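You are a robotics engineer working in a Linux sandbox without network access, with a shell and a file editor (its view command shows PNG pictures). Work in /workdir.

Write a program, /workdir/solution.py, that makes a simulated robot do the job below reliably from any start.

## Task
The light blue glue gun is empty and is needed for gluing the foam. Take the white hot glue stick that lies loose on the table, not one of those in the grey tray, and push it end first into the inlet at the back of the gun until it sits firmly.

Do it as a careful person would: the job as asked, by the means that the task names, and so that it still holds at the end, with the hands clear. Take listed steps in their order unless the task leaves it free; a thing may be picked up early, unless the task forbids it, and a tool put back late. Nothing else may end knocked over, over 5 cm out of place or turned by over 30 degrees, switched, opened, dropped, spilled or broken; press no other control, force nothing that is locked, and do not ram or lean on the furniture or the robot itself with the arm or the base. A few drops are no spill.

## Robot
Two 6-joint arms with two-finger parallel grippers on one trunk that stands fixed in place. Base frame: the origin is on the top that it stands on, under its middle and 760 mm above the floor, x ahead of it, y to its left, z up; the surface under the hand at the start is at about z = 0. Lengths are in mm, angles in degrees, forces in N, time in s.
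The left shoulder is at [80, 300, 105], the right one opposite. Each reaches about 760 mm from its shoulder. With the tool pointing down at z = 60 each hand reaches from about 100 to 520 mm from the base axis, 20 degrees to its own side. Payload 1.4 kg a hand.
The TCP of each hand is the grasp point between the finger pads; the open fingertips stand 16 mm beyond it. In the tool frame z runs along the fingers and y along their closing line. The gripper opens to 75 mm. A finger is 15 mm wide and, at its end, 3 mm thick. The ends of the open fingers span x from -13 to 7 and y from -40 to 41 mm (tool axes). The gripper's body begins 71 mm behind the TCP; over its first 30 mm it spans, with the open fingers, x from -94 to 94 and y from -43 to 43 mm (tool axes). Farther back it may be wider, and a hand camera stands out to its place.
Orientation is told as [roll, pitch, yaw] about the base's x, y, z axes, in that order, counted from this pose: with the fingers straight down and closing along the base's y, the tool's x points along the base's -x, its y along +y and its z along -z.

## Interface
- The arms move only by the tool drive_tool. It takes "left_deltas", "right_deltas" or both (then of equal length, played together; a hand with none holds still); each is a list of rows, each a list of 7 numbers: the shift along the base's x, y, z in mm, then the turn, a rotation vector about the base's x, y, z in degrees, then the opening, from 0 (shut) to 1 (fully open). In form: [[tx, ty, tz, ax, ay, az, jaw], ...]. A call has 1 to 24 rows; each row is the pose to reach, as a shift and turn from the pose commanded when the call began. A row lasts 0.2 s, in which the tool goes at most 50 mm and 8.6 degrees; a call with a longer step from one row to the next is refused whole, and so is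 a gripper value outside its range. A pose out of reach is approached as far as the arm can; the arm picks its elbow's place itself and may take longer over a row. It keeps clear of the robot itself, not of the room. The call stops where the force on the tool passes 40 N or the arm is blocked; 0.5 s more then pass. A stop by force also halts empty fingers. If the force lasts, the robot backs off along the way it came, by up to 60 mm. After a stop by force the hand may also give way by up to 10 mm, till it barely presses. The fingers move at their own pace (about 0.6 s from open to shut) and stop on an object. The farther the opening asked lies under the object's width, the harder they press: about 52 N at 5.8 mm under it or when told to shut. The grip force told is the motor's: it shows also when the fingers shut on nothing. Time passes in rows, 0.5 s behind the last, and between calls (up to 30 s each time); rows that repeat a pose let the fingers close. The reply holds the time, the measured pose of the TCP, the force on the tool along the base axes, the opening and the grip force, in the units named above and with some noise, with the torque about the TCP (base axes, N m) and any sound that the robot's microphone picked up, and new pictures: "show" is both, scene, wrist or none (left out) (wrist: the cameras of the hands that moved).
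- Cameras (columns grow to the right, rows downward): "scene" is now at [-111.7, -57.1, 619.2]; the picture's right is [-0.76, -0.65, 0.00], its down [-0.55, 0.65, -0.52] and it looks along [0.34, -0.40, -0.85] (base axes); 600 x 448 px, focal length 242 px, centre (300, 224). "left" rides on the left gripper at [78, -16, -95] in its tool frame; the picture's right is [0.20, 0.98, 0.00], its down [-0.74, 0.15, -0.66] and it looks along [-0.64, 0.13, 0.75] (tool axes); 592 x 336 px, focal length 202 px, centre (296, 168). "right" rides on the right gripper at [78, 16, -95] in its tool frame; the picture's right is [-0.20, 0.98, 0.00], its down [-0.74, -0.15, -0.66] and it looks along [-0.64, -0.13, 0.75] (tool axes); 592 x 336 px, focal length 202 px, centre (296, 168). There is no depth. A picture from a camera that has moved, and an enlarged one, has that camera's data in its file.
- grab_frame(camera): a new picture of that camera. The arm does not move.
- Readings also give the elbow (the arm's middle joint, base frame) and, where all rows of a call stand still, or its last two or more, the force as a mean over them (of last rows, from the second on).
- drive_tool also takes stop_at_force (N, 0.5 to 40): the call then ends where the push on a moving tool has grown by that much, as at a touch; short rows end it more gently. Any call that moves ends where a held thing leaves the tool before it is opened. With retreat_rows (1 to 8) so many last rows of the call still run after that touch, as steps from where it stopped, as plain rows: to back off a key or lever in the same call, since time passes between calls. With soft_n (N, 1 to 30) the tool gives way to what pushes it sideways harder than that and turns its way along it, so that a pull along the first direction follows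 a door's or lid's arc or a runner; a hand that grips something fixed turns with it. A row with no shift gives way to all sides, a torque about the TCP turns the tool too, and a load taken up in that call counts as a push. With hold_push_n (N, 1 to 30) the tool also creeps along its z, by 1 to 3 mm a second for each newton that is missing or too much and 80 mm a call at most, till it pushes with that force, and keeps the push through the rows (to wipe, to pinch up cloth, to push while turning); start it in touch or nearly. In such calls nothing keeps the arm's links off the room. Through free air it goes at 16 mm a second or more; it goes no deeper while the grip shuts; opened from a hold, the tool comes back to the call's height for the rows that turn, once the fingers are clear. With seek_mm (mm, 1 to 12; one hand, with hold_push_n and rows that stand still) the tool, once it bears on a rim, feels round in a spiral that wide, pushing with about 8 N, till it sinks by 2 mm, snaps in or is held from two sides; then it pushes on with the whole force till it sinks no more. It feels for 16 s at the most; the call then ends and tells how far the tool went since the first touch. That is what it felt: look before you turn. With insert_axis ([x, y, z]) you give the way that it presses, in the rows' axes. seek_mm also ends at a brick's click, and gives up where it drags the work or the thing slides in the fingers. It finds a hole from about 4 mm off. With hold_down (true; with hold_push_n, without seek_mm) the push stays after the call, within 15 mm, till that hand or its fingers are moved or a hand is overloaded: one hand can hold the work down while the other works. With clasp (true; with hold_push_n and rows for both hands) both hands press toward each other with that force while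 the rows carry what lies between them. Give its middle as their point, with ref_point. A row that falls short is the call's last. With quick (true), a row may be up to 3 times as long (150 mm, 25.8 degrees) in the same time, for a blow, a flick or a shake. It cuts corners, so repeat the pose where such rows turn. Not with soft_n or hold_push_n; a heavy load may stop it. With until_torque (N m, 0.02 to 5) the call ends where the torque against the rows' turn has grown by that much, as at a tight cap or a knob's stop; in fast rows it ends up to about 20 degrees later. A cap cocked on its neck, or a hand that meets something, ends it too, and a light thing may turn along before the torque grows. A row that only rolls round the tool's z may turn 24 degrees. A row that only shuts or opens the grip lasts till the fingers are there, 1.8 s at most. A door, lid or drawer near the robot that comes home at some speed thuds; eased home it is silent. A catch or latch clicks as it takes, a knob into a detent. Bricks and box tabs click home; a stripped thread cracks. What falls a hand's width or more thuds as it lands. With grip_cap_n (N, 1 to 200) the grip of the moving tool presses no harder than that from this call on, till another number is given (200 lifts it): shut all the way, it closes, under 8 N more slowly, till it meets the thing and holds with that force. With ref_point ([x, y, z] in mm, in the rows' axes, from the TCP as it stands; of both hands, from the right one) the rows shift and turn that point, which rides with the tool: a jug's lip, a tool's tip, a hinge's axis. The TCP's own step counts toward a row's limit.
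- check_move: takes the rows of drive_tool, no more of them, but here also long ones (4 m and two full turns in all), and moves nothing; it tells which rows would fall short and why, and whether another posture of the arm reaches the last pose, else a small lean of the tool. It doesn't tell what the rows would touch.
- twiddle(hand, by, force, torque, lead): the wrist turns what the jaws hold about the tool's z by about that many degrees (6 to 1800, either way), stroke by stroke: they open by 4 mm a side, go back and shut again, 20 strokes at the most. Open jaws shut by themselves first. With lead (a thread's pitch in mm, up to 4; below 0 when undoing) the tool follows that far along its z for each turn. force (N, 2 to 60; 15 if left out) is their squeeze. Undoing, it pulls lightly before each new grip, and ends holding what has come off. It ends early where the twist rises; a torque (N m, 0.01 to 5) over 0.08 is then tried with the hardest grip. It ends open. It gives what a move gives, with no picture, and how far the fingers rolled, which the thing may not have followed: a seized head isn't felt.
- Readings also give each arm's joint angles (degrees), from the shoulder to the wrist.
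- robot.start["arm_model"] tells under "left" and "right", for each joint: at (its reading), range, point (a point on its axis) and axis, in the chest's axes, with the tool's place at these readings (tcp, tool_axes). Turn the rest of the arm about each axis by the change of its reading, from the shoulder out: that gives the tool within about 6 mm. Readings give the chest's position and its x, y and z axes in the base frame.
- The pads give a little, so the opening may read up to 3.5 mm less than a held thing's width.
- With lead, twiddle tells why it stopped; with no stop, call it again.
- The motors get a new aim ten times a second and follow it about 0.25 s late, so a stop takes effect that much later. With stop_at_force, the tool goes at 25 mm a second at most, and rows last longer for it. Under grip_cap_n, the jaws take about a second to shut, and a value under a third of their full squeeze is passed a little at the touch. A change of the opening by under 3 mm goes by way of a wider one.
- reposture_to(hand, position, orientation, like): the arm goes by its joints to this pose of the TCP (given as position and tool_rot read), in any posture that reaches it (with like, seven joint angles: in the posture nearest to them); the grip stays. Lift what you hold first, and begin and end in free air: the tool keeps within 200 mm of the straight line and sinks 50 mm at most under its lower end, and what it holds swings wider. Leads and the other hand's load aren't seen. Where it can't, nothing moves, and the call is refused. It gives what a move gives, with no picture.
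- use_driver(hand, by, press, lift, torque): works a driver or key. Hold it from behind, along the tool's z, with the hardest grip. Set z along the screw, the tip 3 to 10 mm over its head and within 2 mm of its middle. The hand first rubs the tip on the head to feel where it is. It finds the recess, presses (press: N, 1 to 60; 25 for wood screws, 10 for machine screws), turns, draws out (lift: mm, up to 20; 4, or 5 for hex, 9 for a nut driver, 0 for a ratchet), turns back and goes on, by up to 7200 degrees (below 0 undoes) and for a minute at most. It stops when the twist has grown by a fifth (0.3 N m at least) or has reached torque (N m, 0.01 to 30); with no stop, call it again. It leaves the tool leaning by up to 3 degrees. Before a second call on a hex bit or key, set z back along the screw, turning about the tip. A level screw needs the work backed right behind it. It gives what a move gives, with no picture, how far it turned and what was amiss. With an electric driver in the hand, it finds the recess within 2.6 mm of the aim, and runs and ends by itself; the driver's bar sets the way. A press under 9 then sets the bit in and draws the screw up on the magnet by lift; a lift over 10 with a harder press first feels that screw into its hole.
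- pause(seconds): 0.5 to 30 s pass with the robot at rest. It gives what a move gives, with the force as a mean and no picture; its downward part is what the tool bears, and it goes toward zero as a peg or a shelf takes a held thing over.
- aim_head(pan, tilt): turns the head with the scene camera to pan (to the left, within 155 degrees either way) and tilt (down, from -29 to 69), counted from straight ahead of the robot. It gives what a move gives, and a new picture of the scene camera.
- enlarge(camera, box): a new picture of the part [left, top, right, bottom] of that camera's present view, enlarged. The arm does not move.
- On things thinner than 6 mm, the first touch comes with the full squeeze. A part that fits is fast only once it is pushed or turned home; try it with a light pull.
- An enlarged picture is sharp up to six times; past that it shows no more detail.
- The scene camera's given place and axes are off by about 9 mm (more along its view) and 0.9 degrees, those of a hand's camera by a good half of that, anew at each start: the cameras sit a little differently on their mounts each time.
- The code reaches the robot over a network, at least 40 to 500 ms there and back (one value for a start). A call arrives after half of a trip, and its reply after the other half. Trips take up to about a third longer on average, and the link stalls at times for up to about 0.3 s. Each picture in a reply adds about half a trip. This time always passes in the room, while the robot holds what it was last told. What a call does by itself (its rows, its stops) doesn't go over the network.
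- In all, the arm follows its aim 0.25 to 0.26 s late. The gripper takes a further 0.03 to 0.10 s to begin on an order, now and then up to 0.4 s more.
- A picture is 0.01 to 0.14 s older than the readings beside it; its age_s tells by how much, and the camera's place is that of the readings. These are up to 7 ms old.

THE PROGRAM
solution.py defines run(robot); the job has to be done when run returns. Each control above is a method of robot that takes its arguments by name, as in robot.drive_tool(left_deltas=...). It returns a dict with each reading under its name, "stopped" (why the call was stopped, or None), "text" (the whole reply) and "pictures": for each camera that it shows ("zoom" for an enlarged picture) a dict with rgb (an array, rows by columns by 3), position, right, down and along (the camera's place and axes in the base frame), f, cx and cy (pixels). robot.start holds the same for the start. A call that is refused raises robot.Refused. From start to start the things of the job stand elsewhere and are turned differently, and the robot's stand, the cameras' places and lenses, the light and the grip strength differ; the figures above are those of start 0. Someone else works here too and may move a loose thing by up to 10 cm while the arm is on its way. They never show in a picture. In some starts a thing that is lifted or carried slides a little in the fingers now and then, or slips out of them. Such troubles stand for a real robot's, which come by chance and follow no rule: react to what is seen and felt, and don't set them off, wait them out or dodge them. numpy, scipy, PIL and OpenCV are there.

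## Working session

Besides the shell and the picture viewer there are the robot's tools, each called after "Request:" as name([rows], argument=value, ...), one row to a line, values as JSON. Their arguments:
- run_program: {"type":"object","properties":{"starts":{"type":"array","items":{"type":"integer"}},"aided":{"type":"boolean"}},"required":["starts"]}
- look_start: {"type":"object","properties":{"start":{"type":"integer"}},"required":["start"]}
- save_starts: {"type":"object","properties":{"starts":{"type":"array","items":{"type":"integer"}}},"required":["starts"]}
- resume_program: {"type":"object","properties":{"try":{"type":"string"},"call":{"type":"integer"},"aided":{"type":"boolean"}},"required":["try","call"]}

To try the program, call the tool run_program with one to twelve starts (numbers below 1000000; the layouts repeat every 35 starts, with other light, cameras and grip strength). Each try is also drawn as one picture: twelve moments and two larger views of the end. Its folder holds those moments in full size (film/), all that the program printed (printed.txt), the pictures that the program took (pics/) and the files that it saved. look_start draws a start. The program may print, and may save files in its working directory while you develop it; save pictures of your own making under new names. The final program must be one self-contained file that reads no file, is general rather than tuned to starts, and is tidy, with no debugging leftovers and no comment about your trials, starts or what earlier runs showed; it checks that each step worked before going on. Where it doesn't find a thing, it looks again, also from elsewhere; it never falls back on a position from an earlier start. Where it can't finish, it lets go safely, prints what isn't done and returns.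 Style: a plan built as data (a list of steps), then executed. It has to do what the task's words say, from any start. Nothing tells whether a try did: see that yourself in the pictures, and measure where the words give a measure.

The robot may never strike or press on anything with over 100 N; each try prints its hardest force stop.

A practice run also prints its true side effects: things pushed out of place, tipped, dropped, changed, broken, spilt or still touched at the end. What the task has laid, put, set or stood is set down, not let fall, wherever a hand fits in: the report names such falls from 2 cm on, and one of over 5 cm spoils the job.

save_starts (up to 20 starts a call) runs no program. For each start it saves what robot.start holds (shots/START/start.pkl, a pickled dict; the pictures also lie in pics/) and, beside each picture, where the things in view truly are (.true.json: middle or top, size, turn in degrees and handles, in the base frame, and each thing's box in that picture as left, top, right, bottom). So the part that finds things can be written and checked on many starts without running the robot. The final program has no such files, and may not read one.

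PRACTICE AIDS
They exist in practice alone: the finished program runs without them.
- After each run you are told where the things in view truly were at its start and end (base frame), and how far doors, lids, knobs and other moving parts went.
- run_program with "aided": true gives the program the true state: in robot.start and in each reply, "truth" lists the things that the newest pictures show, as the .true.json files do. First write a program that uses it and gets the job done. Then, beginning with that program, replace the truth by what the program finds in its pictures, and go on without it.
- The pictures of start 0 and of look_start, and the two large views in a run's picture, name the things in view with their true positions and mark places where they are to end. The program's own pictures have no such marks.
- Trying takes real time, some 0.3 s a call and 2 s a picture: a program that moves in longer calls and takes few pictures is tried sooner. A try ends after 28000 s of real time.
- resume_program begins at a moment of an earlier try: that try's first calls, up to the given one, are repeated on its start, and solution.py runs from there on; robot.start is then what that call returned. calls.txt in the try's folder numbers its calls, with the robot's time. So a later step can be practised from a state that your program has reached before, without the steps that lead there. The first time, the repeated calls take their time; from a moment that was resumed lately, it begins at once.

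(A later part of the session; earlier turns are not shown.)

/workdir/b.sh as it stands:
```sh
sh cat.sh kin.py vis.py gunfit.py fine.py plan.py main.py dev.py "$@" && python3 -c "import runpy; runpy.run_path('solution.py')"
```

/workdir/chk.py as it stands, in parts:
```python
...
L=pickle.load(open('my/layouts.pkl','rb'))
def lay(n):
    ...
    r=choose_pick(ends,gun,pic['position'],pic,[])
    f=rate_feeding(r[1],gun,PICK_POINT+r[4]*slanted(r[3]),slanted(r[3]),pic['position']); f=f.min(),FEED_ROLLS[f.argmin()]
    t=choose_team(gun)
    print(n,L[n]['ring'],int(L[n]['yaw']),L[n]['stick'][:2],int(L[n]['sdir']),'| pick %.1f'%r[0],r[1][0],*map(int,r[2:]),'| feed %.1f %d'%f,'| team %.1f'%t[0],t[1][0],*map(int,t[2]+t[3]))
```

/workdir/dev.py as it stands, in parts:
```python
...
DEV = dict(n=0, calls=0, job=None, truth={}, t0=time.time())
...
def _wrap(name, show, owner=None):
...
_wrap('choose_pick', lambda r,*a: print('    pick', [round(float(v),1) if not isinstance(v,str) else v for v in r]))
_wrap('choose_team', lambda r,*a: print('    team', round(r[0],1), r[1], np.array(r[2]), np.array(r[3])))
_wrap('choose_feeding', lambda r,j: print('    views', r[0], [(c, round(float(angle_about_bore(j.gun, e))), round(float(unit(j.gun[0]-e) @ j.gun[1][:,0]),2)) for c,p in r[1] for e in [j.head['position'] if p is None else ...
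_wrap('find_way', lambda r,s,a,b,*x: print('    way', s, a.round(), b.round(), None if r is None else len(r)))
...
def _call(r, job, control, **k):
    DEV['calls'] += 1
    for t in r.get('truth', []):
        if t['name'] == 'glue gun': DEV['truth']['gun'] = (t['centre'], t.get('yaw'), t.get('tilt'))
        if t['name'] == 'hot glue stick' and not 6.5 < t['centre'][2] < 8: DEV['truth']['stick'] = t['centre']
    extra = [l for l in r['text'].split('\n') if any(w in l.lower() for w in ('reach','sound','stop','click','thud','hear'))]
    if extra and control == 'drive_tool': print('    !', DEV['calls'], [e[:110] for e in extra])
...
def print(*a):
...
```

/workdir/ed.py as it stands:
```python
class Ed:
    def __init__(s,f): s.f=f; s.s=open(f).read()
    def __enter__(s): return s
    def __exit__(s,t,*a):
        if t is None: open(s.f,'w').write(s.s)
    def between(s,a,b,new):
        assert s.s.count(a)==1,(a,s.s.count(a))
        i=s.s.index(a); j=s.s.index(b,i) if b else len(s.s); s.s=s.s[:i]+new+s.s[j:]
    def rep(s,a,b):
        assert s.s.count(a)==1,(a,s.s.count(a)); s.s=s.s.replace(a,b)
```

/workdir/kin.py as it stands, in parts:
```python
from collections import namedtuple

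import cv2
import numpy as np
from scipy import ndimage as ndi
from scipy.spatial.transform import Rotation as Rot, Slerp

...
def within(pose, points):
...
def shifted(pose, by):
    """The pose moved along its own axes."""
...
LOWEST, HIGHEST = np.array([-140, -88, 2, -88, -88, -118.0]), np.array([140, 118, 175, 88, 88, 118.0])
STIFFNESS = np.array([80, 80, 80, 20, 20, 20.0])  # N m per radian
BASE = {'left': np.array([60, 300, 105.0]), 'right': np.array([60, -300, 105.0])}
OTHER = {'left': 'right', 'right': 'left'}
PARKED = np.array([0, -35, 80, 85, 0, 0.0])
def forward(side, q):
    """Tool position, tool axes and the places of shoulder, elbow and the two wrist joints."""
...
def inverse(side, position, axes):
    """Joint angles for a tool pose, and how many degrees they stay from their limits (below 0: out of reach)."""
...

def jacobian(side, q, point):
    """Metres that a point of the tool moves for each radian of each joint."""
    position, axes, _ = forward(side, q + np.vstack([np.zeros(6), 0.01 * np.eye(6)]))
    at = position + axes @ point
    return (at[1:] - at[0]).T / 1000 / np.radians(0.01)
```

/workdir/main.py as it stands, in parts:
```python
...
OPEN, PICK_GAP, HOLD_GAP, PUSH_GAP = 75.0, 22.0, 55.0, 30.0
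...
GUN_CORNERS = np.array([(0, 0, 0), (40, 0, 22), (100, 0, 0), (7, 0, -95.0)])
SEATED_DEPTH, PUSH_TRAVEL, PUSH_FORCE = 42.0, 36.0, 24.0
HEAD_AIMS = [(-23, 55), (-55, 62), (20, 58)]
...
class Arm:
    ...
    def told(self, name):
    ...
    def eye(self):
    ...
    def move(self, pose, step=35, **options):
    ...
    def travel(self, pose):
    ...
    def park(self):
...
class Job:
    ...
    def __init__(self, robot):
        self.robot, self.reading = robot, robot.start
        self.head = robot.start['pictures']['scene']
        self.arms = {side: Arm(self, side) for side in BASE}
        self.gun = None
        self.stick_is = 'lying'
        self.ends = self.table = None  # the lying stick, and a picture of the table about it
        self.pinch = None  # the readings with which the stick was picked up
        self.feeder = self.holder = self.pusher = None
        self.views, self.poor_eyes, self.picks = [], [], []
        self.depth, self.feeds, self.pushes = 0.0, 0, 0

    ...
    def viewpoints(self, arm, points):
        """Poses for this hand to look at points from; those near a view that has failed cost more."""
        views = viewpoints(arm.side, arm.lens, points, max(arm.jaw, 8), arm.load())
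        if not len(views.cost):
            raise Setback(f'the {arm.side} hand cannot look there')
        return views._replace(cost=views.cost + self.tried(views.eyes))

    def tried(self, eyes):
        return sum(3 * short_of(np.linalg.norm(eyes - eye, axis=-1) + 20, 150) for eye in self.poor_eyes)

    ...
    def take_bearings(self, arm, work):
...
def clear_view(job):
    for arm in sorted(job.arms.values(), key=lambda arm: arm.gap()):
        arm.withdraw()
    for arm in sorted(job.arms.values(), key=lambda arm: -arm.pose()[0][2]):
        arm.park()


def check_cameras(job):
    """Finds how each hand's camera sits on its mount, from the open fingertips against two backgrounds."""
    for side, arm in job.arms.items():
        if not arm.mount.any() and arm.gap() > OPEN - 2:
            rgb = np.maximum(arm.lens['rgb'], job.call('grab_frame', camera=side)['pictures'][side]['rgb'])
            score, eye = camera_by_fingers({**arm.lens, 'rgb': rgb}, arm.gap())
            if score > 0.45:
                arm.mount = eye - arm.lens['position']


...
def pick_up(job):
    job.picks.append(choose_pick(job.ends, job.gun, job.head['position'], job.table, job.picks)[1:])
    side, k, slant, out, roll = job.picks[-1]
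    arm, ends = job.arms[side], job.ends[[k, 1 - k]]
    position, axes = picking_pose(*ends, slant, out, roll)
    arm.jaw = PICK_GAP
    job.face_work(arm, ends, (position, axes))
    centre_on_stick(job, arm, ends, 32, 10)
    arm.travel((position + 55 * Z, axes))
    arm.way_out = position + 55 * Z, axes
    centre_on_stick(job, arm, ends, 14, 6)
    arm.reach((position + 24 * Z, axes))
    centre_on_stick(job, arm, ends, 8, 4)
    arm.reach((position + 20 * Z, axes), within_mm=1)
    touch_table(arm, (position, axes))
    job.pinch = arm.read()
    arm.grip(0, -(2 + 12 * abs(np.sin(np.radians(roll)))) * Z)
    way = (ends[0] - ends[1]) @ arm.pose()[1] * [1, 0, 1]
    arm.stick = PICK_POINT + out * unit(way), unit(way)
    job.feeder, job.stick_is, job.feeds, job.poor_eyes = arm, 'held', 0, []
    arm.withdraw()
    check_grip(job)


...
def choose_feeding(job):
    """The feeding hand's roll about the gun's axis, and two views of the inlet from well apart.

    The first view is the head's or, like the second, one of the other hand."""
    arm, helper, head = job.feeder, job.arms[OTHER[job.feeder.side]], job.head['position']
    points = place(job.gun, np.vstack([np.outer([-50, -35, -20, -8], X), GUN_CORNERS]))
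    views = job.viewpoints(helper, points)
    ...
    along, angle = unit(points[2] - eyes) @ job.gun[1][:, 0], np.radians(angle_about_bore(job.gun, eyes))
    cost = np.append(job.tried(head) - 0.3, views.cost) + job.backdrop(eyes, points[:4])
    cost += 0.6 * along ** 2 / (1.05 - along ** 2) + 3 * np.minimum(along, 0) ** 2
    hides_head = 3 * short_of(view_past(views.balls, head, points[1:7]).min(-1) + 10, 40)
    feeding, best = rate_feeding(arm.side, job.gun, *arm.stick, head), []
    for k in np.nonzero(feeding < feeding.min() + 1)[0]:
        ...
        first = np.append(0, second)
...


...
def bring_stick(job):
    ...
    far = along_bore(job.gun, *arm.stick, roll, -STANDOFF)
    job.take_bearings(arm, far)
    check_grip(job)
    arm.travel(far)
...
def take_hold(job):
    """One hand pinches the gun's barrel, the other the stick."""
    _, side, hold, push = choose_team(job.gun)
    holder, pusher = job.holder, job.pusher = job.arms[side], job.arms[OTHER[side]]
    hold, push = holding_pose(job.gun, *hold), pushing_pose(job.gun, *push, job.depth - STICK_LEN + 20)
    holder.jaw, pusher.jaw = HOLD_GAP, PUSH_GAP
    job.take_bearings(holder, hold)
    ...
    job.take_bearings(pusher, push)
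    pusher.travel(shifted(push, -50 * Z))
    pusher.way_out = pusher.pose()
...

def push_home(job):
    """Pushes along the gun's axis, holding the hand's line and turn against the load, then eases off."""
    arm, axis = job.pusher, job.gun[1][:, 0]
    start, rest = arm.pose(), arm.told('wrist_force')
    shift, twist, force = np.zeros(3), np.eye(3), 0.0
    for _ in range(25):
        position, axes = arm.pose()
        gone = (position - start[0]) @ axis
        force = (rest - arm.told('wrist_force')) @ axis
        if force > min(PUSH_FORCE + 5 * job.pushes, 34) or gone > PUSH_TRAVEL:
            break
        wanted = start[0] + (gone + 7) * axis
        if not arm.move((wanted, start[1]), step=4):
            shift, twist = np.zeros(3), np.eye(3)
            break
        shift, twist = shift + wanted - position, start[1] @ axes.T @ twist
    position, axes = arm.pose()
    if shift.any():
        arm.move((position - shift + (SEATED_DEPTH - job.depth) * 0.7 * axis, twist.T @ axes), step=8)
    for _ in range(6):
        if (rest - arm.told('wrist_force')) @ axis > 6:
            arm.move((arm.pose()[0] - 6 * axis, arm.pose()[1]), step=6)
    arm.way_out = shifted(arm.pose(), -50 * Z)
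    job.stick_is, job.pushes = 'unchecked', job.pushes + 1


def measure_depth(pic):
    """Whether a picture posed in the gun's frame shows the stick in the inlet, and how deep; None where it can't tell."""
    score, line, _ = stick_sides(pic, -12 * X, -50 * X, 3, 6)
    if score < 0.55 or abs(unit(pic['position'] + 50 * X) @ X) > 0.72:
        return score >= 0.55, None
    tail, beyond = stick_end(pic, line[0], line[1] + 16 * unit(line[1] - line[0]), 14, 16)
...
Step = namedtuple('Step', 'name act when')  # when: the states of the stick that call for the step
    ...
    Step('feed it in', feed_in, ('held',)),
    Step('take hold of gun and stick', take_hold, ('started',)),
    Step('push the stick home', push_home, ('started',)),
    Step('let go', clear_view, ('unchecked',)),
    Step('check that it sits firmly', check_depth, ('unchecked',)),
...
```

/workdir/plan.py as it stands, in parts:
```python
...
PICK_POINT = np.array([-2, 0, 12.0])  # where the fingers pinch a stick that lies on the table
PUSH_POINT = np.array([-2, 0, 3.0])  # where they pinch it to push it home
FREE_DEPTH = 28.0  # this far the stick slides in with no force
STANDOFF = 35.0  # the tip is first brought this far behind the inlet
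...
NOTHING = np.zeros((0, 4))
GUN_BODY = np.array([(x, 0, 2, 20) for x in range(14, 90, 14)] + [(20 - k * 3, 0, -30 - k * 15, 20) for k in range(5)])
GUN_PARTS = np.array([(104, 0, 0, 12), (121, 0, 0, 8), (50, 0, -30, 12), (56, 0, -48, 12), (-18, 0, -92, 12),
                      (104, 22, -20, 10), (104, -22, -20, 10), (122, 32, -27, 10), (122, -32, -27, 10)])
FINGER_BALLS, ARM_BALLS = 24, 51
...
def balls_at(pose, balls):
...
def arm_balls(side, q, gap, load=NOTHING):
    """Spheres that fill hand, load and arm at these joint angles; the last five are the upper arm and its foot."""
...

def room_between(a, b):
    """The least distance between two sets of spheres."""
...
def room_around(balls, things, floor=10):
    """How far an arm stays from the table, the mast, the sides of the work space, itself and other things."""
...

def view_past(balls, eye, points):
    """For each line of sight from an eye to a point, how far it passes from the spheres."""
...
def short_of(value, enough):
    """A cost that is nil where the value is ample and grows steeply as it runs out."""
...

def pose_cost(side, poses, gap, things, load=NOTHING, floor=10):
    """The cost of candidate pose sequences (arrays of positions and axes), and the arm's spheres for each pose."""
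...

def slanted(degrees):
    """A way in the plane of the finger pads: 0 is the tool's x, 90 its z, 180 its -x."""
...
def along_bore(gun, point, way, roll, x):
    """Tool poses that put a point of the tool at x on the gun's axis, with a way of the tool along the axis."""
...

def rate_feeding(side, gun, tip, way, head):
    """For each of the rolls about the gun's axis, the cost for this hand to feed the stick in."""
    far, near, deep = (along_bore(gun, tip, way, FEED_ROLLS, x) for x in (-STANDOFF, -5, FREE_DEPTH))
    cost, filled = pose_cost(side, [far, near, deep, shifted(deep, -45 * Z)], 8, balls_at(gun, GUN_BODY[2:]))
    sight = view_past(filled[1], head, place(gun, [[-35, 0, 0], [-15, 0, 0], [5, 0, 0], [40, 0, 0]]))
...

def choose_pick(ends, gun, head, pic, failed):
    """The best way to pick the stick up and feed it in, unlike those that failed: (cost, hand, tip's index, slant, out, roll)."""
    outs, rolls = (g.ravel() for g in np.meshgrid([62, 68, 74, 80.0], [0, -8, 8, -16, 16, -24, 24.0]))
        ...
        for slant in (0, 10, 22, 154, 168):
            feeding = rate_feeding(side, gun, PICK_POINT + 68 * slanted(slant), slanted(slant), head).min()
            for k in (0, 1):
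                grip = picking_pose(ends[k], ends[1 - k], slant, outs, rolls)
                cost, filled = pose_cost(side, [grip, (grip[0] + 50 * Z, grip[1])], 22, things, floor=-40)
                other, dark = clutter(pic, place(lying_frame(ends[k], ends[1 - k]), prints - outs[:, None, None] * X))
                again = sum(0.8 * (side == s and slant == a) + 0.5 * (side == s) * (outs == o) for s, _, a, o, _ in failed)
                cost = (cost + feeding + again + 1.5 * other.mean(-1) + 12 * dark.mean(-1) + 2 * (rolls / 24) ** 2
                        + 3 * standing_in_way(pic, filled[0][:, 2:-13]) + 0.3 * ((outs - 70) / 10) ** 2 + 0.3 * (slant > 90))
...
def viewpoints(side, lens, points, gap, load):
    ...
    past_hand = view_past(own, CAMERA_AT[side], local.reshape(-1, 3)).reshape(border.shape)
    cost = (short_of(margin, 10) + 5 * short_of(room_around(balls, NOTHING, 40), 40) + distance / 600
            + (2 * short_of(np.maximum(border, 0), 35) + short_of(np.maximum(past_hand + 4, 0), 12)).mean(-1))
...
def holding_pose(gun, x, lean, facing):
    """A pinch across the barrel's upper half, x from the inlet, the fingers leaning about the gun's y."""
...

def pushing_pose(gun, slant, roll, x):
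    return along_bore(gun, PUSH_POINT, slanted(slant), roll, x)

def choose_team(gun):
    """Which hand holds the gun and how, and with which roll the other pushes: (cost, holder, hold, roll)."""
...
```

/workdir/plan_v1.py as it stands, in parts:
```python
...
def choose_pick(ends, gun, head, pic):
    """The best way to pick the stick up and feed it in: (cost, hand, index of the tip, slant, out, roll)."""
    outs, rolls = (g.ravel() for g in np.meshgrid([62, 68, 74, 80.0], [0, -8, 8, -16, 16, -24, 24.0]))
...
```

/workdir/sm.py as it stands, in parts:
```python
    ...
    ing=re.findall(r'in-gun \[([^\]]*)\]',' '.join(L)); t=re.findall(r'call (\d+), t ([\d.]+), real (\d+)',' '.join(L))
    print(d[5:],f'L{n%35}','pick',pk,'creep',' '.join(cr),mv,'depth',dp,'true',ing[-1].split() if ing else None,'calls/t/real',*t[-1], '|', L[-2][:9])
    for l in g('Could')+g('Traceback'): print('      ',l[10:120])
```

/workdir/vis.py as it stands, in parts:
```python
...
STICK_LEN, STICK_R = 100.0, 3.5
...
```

View /workdir/runs/026_start35/film.png

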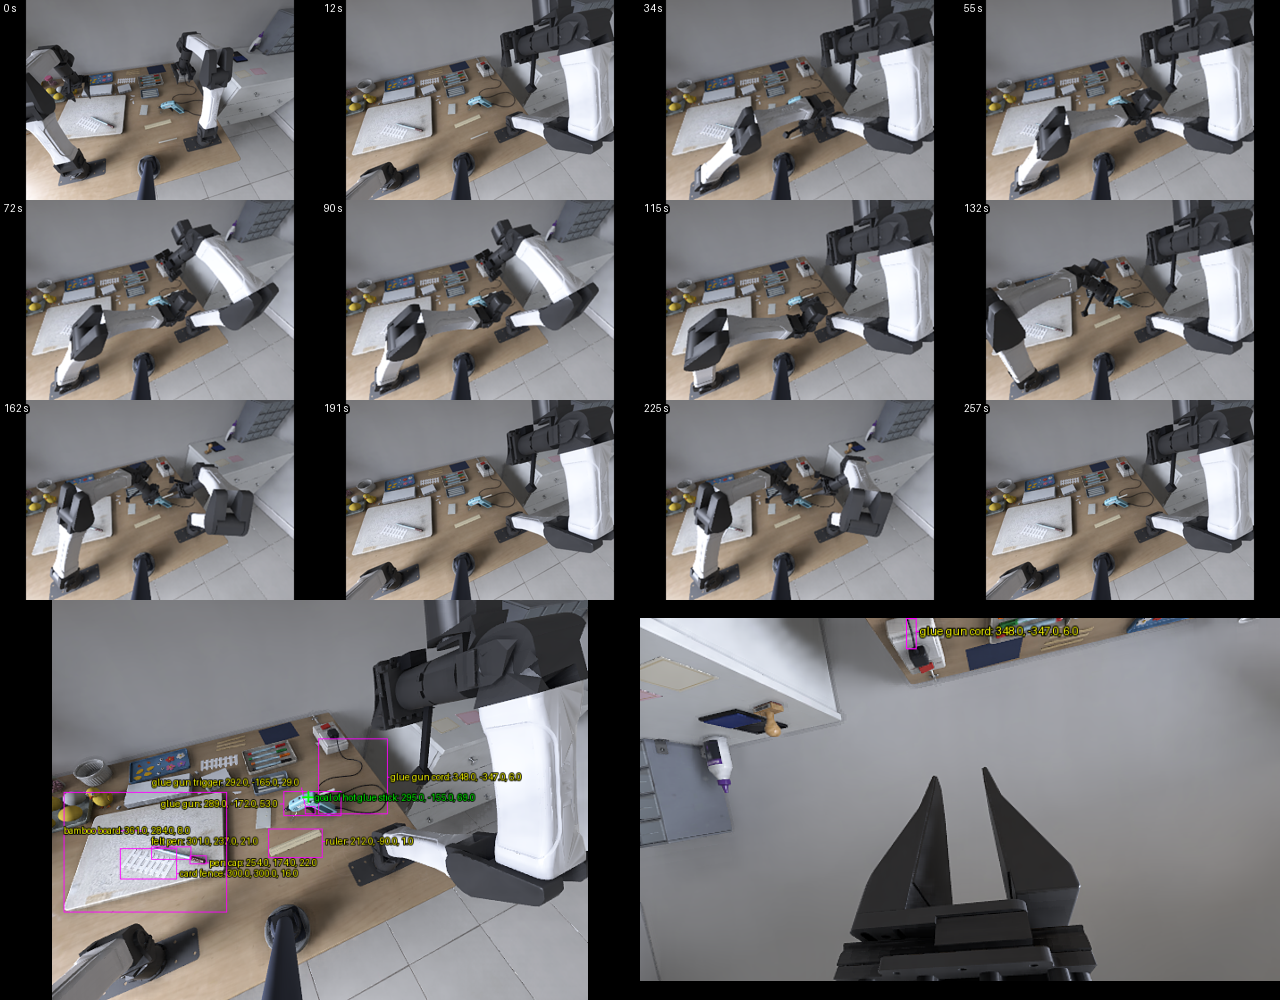

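```bash
cd /workdir
python3 - <<'E'
from ed import Ed
with Ed('kin.py') as e:
    e.rep("from scipy.spatial.transform","from scipy.sparse.csgraph import dijkstra\nfrom scipy.spatial.transform")
    e.between("\n\ndef jacobian(",None,"")
    e.between("STIFFNESS = ","BASE = {","")
with Ed('plan.py') as e:
    e.between("def pose_cost(","def slanted(",'''def pose_cost(side, poses, gap, things, tried, floor=10):
    """The cost of candidate pose sequences (arrays of positions and axes), and the arm's spheres for each pose.

    A sequence costs more if it begins much like one of the (side, pose) that were tried before."""
    cost, filled = 0, []
    for pose in poses:
        q, margin = inverse(side, *pose)
        filled.append(arm_balls(side, q, gap))
        cost = np.maximum(cost, 3 * short_of(margin, 15) + 3 * short_of(room_around(filled[-1], things, floor), 25))
    for position, axes in (pose for hand, pose in tried if hand == side):
        cost = cost + np.exp(-((poses[0][0] - position) ** 2).sum(-1) / 1600 - ((poses[0][1] - axes) ** 2).sum((-1, -2)) / 0.2)
    return cost, filled


''')
    e.rep("def rate_feeding(side, gun, tip, way, head):","def rate_feeding(side, gun, tip, way, head, tried):")
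    e.rep("8, balls_at(gun, GUN_BODY[2:]))","8, balls_at(gun, GUN_BODY[2:]), tried)")
    e.rep("slanted(slant), head).min()","slanted(slant), head, tried).min()")
    e.rep("def choose_pick(ends, gun, head, pic, failed):","def choose_pick(ends, gun, head, pic, tried):")
    e.rep("feed it in, unlike those that failed: (cost","feed it in: (cost")
    e.rep("22, things, floor=-40)","22, things, tried, floor=-40)")
    e.between("                again = sum(","                cost = (cost + feeding","")
    e.rep("feeding + again + ","feeding + ")
    e.between("def choose_team(",None,'''def choose_team(gun, depth, tried):
    """Which hand holds the gun, in which pose, and in which pose the other pinches the stick: (cost, holder, poses)."""
    holds = [g.ravel() for g in np.meshgrid([45, 58, 70.0], np.arange(-45, 61, 7.5), [0, 180.0])]
    slants, rolls = (g.ravel() for g in np.meshgrid(np.arange(-10, 191, 10.0), np.arange(-180, 180, 10.0)))
    hold, push = holding_pose(gun, *holds), along_bore(gun, PUSH_POINT, slanted(slants), rolls, depth - STICK_LEN + 18)
    pushed_home = push[0] + (SEATED_DEPTH + 8 - depth) * gun[1][:, 0], push[1]
    body, best = balls_at(gun, GUN_BODY), []
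    for holder in BASE:
        hold_cost, held = pose_cost(holder, [hold, shifted(hold, -60 * Z)], 45, balls_at(gun, GUN_PARTS), tried, floor=-5)
        hold_cost += 3 * short_of(room_between(held[0][:, FINGER_BALLS:], body), 15) + 0.2 * ((holds[1] - 15) / 50) ** 2
        push_cost, pushed = pose_cost(OTHER[holder], [push, pushed_home, shifted(push, -45 * Z)], 20, body, tried)
        push_cost += 0.3 * np.cos(np.radians(slants)) ** 2
        i, j = np.argsort(hold_cost)[:30], np.argsort(push_cost)[:120]
        apart = np.minimum(*(room_between(held[0][i][:, None], p[j][None]) for p in pushed[1:]))
        cost = hold_cost[i][:, None] + push_cost[j] + 3 * short_of(apart, 45)
        a, b = np.unravel_index(cost.argmin(), cost.shape)
        best.append((cost[a, b], holder, tuple(v[i[a]] for v in hold), tuple(v[j[b]] for v in push)))
    return min(best, key=lambda b: b[0])


def find_way(side, start, goal, gap, things, load):
    """Joint angles from start to goal that keep clear of things, by the shortest chain of random stations; or None."""
    ends = arm_balls(side, np.array([start, goal]), gap, load)
    room_at_ends = room_around(ends, things, 20)
    least_margin = min(1, inverse(side, *forward(side, np.array([start, goal]))[:2])[1].min()) - 0.01

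    def free(q):
        balls = arm_balls(side, q, gap, load)
        from_ends = np.linalg.norm(balls[:, None, :, :3] - ends[..., :3], axis=-1).max(-1)
        needed = np.minimum(25, (room_at_ends - 3 + 0.15 * from_ends).min(-1))
        return (room_around(balls, things, 20) >= needed) & (inverse(side, *forward(side, q)[:2])[1] >= least_margin)

    chance = np.random.default_rng(0)
    stations = (chance.dirichlet([0.5, 0.5, 0.3], (400, 1)) * np.array([start, goal, PARKED]).T).sum(-1)
    stations = np.clip(stations + chance.normal(size=(400, 6)) * chance.uniform(2, 30, (400, 1)), LOWEST + 4, HIGHEST - 4)
    stations = np.vstack([start, goal, PARKED, stations[free(stations)][:150]])
    apart = np.linalg.norm((stations[:, None] - stations) * [1, 1, 1, 0.6, 0.5, 0.3], axis=-1)
    length, legs = apart + 5, {}
    for _ in range(1500):
        following = dijkstra(length, indices=1, return_predecessors=True)[1]
        path, a = [], 0
        while following[a] >= 0 and np.isfinite(length[a, following[a]]):
            b = following[a]
            if (a, b) not in legs:
                legs[a, b] = np.linspace(stations[a], stations[b], int(apart[a, b] / 3) + 2)[1:]
                if not free(legs[a, b]).all():
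                    length[a, b] = length[b, a] = np.inf
                    break
            path, a = path + [legs[a, b]], b
        if a == 1:
            return np.vstack(path)
        if following[0] < 0:
            break
    return None
''')
    e.between("def pushing_pose(","def choose_team(","")
    e.rep("FREE_DEPTH = 28.0  # this far the stick slides in with no force","FREE_DEPTH, SEATED_DEPTH = 28.0, 42.0  # this far the stick slides in with no force, and this far it can be pushed")
with Ed('main.py') as e:
    e.rep("SEATED_DEPTH, PUSH_TRAVEL, PUSH_FORCE = 42.0, 36.0, 24.0","PUSH_TRAVEL, PUSH_FORCE, MOST_FORCE = 36.0, 23.0, 33.0")
    e.rep("self.views, self.poor_eyes, self.picks = [], [], []","self.views, self.poor_eyes, self.tried = [], [], []")
    e.s=e.s.replace("self.tried(views.eyes)","self.failed_from(views.eyes)").replace("def tried(self","def failed_from(self").replace("job.tried(head)","job.failed_from(head)")
    e.between("    job.picks.append(","    arm, ends = job.arms[side]","    _, side, k, slant, out, roll = choose_pick(job.ends, job.gun, job.head['position'], job.table, job.tried)\n")
    e.rep("    arm.jaw = PICK_GAP\n","    job.tried.append((side, (position, axes)))\n    arm.jaw = PICK_GAP\n")
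    e.rep("*arm.stick, head), []","*arm.stick, head, job.tried), []")
    e.rep("    job.take_bearings(arm, far)\n","    job.tried.append((arm.side, far))\n    job.take_bearings(arm, far)\n")
    e.between("    for arm in sorted(job.arms.values(), key=lambda arm: -arm.pose()[0][2]):","def check_cameras(",'''    upper, lower = sorted(job.arms.values(), key=lambda arm: -arm.pose()[0][2])
    with suppress(Setback):  # the other arm may be in its way
        upper.park()
    lower.park()
    upper.park()


''')
    e.between("    _, side, hold, push = choose_team","    holder.jaw, pusher.jaw",'''    _, side, hold, push = choose_team(job.gun, job.depth, job.tried)
    holder, pusher = job.holder, job.pusher = job.arms[side], job.arms[OTHER[side]]
    job.tried += [(holder.side, hold), (pusher.side, push)]
''')
    e.s=e.s.replace("pusher.travel(shifted(push, -50 * Z))","pusher.travel(shifted(push, -45 * Z))")
    e.between("def push_home(","def measure_depth(",'''def push_home(job):
    """Pushes along the gun's axis, holding the hand's line and turn against the load, then eases off.

    The force counts from the first millimetres on, which take up the joints' friction."""
    arm, axis = job.pusher, job.gun[1][:, 0]
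    start, held = arm.pose(), job.holder.pose()[0]
    shift, twist, friction = np.zeros(3), np.eye(3), None
    for _ in range(25):
        position, axes = arm.pose()
        origin, force = start[0] + job.holder.pose()[0] - held, -arm.told('wrist_force')
        gone = (position - origin) @ axis
        friction = force @ axis if friction is None and gone > 2 else friction
        left = min(MOST_FORCE - np.linalg.norm(force), PUSH_FORCE + 4 * job.pushes - force @ axis + (friction or 0))
        if left < 0 or gone > PUSH_TRAVEL:
            break
        wanted = origin + (gone + np.clip(2 + left / 3, 3, 6)) * axis
        if not arm.move((wanted, start[1]), step=3):
            shift, twist = np.zeros(3), np.eye(3)
            break
        shift, twist = shift + wanted - position, start[1] @ axes.T @ twist
    position, axes = arm.pose()
    if shift.any():
        arm.move((position - shift + (SEATED_DEPTH - job.depth) * 0.7 * axis, twist.T @ axes), step=8)
    for _ in range(6):
        if -arm.told('wrist_force') @ axis > 6:
            arm.move((arm.pose()[0] - 6 * axis, arm.pose()[1]), step=6)
    arm.way_out = shifted(arm.pose(), -45 * Z)
    job.stick_is, job.pushes = 'unchecked', job.pushes + 1


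''')
    e.rep("    Step('take hold of gun","    Step('let go of it', clear_view, ('started',)),\n    Step('take hold of gun")
    e.rep("Step('let go', ","Step('let go of both', ")
with Ed('kin.py') as e:
    e.rep("from collections import namedtuple\n","from collections import namedtuple\nfrom contextlib import suppress\n")
with Ed('dev.py') as e:
    e.between("_wrap('choose_team'","_wrap('choose_feeding'","_wrap('choose_team', lambda r,*a: print('    team', round(r[0],1), r[1], inverse(r[1],*r[2])[0].round(), inverse(OTHER[r[1]],*r[3])[0].round()))\n")
    e.rep("if any(w in l.lower() for w in ('reach','sound','stop','click','thud','hear'))","if any(w in l.lower() for w in ('reach','sound','stopped','click','thud','hear'))")
    e.rep("        if t['name'] == 'hot glue stick' and","        if t['name'] == 'glue gun inlet': DEV['goal'] = t['top']\n        if t['name'] == 'hot glue stick' and")
    e.rep("""s += f" in-gun {within(g, t['stick']) + 50 * X}\"""","""s += f" in-gun {within(g, t['stick']) + 50 * X} D {91.5 - np.linalg.norm(np.array(DEV.get('goal', 0)) - t['stick']):.1f}\"""")
with Ed('sm.py') as e:
    e.rep("""ing=re.findall(r'in-gun \\[([^\\]]*)\\]',' '.join(L))""","""ing=re.findall(r'\\] D (\\S+)',' '.join(L))""")
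    e.rep("ing[-1].split() if","ing[-1] if")
with Ed('chk.py') as e:
    e.rep("pic['position']); f=","pic['position'],[]); f=")
    e.rep("choose_team(gun)","choose_team(gun,28,[])")
    e.rep("*map(int,t[2]+t[3]))","inverse(t[1],*t[2])[0].astype(int),inverse(OTHER[t[1]],*t[3])[0].astype(int),'%.0f %.0f'%(inverse(t[1],*t[2])[1],inverse(OTHER[t[1]],*t[3])[1]))")
    e.rep("print(n,L[n]['ring'],int(L[n]['yaw']),L[n]['stick'][:2],int(L[n]['sdir']),","print(n,int(L[n]['yaw']),")
E
python3 chk.py 0 2 5 7 9 12 13 14 15 17 19 21 27 32 33
cat > t.py <<'E'
from chk import *
import types
gun,ends,d=lay(5)
def T(side,a,b,o):
    things=np.vstack([arm_balls(OTHER[side],np.array(o,float),8),balls_at(gun,np.vstack([GUN_BODY,GUN_PARTS]))])
    t=time.time(); p=find_way(side,np.array(a,float),np.array(b,float),8,things,NOTHING); print(None if p is None else len(p),round(time.time()-t,2))
T('left',[-88,11,93,33,37,-97],[-42,52,51,55,-47,-95],inverse('right',*along_bore(gun,PICK_POINT+68*X,X,10,-35))[0])
T('right',[-25,-1,109,77,13,63],PARKED,[-86,42,111,-78,70,-39])
T('left',PARKED,[-42,52,51,55,-47,-95],PARKED)
gun,ends,d=lay(0)
T('left',[-88,29,97,-11,51,32],[-58,26,74,49,-21,8],[5,-24,101,73,25,-107])
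E
python3 t.py
```

```text
0 68 | pick 2.4 l 1 0 62 0 | feed 0.3 -70 | team 0.6 l [-56  40  66  50 -29  49] [-24 -27 136  64  35  72] 21 24
2 -126 | pick 0.3 r 0 0 74 0 | feed 0.0 0 | team 0.6 r [ 21 -26 141  40  14 -29] [-39  41  70  63 -53 -95] 34 22
5 -89 | pick 0.6 r 1 0 68 0 | feed 0.2 20 | team 1.0 r [-28   7 118  64  18  58] [-72  33 116 -64  31 -42] 23 24
7 73 | pick 1.6 l 1 0 62 0 | feed 0.4 -20 | team 0.7 l [-54  18 114   2 -42  34] [ 29 -42 132  64   9 -56] 44 16
9 178 | pick 0.4 r 0 10 68 0 | feed 0.0 -10 | team 1.1 r [ 60 -38 145  58 -24  58] [-52  48  50  51 -47 -17] 19 12
12 55 | pick 0.5 l 1 0 68 0 | feed 0.3 -20 | team 0.6 l [-45  37  74  58 -42  75] [ 17 -45 145  33  29 -34] 24 22
13 10 | pick 1.3 l 1 0 74 0 | feed 0.4 -90 | team 3.8 r [18 18 98 68  0  8] [-83  27 119 -52  25  51] 20 36
14 -107 | pick 0.2 r 0 0 68 0 | feed 0.0 10 | team 0.5 r [-24   0 125  58  20  81] [-68  36 111 -60  37 -51] 30 27
15 -94 | pick 0.4 r 0 10 68 8 | feed 0.0 10 | team 0.5 r [-12   4 119  59  20  80] [-71  32 119 -65  53 -50] 29 23
17 53 | pick 1.0 l 1 0 74 0 | feed 0.3 -90 | team 2.4 l [-39  60  52  63 -58 -94] [  9 -21 124  51  22 -38] 13 37
19 10 | pick 1.9 l 1 0 68 -8 | feed 0.4 -80 | team 3.6 r [ 23  14 107  71   3  12] [-86  20 128 -52  14  52] 17 35
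21 90 | pick 0.8 l 1 0 68 8 | feed 0.0 0 | team 0.5 l [-55   7 115  25 -19  29] [  3 -17 136  57  43  95] 45 23
27 -134 | pick 0.0 r 0 0 68 0 | feed 0.0 0 | team 0.6 r [ 32 -19 140  23   7 -10] [-36  33  70  58 -30 -56] 35 23
32 -90 | pick 0.6 r 0 10 68 0 | feed 0.1 10 | team 1.0 r [-16 -19 142  63  20  72] [-83  14 139 -59  47 -53] 25 29
33 83 | pick 0.9 r 0 22 74 -8 | feed 0.0 -20 | team 0.6 l [-56  45  62  35 -26  31] [-27 -45 152  20  29  42] 18 23
38 0.59
None 0.05
37 0.04
24 0.07
```

```bash
cd /workdir && python3 - <<'E'
from ed import Ed
with Ed('plan.py') as e:
    e.between("def room_between(","def view_past(",'''def room_of_each(a, b):
    """How far each sphere of one set is from the nearest of another."""
    p, q = a[..., :3], b[..., :3]
    square = (p * p).sum(-1)[..., :, None] + (q * q).sum(-1)[..., None, :] - 2 * p @ np.swapaxes(q, -1, -2)
    return (np.sqrt(np.maximum(square, 0)) - b[..., None, :, 3]).min(-1, initial=500) - a[..., 3]


def room_between(a, b):
    return room_of_each(a, b).min(-1)


def room_around(balls, things, floor):
    """How far each moving sphere of an arm stays from the table, the mast, the work space's sides, its foot and things."""
    x, y, z, r = np.moveaxis(balls[..., :-2, :], -1, 0)
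    mast = np.hypot(x + 0.15 * z, y) - np.where(z - r < 50, 48, 25)
    room = np.minimum.reduce([z - floor, mast, np.maximum(500 - np.abs(y), z - 190), 700 - x]) - r
    room[..., :-11] = np.minimum(room[..., :-11], room_of_each(balls[..., :-13, :], balls[..., -5:, :]))
    return np.minimum(room, room_of_each(balls[..., :-2, :], things))


''')
    e.rep("room_around(filled[-1], things, floor), 25","room_around(filled[-1], things, floor).min(-1), 25")
    e.rep("room_around(balls, NOTHING, 40), 40","room_around(balls, NOTHING, 40).min(-1), 40")
    e.between("        from_ends = np","    chance = np.random.default_rng(0)\n    stations",'''        from_ends = np.linalg.norm(balls[:, None, :-2, :3] - ends[:, :-2, :3], axis=-1)
        needed = np.minimum(25, (room_at_ends - 3 + 0.15 * from_ends).min(1))
        in_reach = inverse(side, *forward(side, q)[:2])[1] >= least_margin
        return in_reach & (room_around(balls, things, 20) >= needed).all(-1)

''')
E
python3 t.py; sh b.sh
```

```text
38 0.84
19 0.05
37 0.04
24 0.08
```

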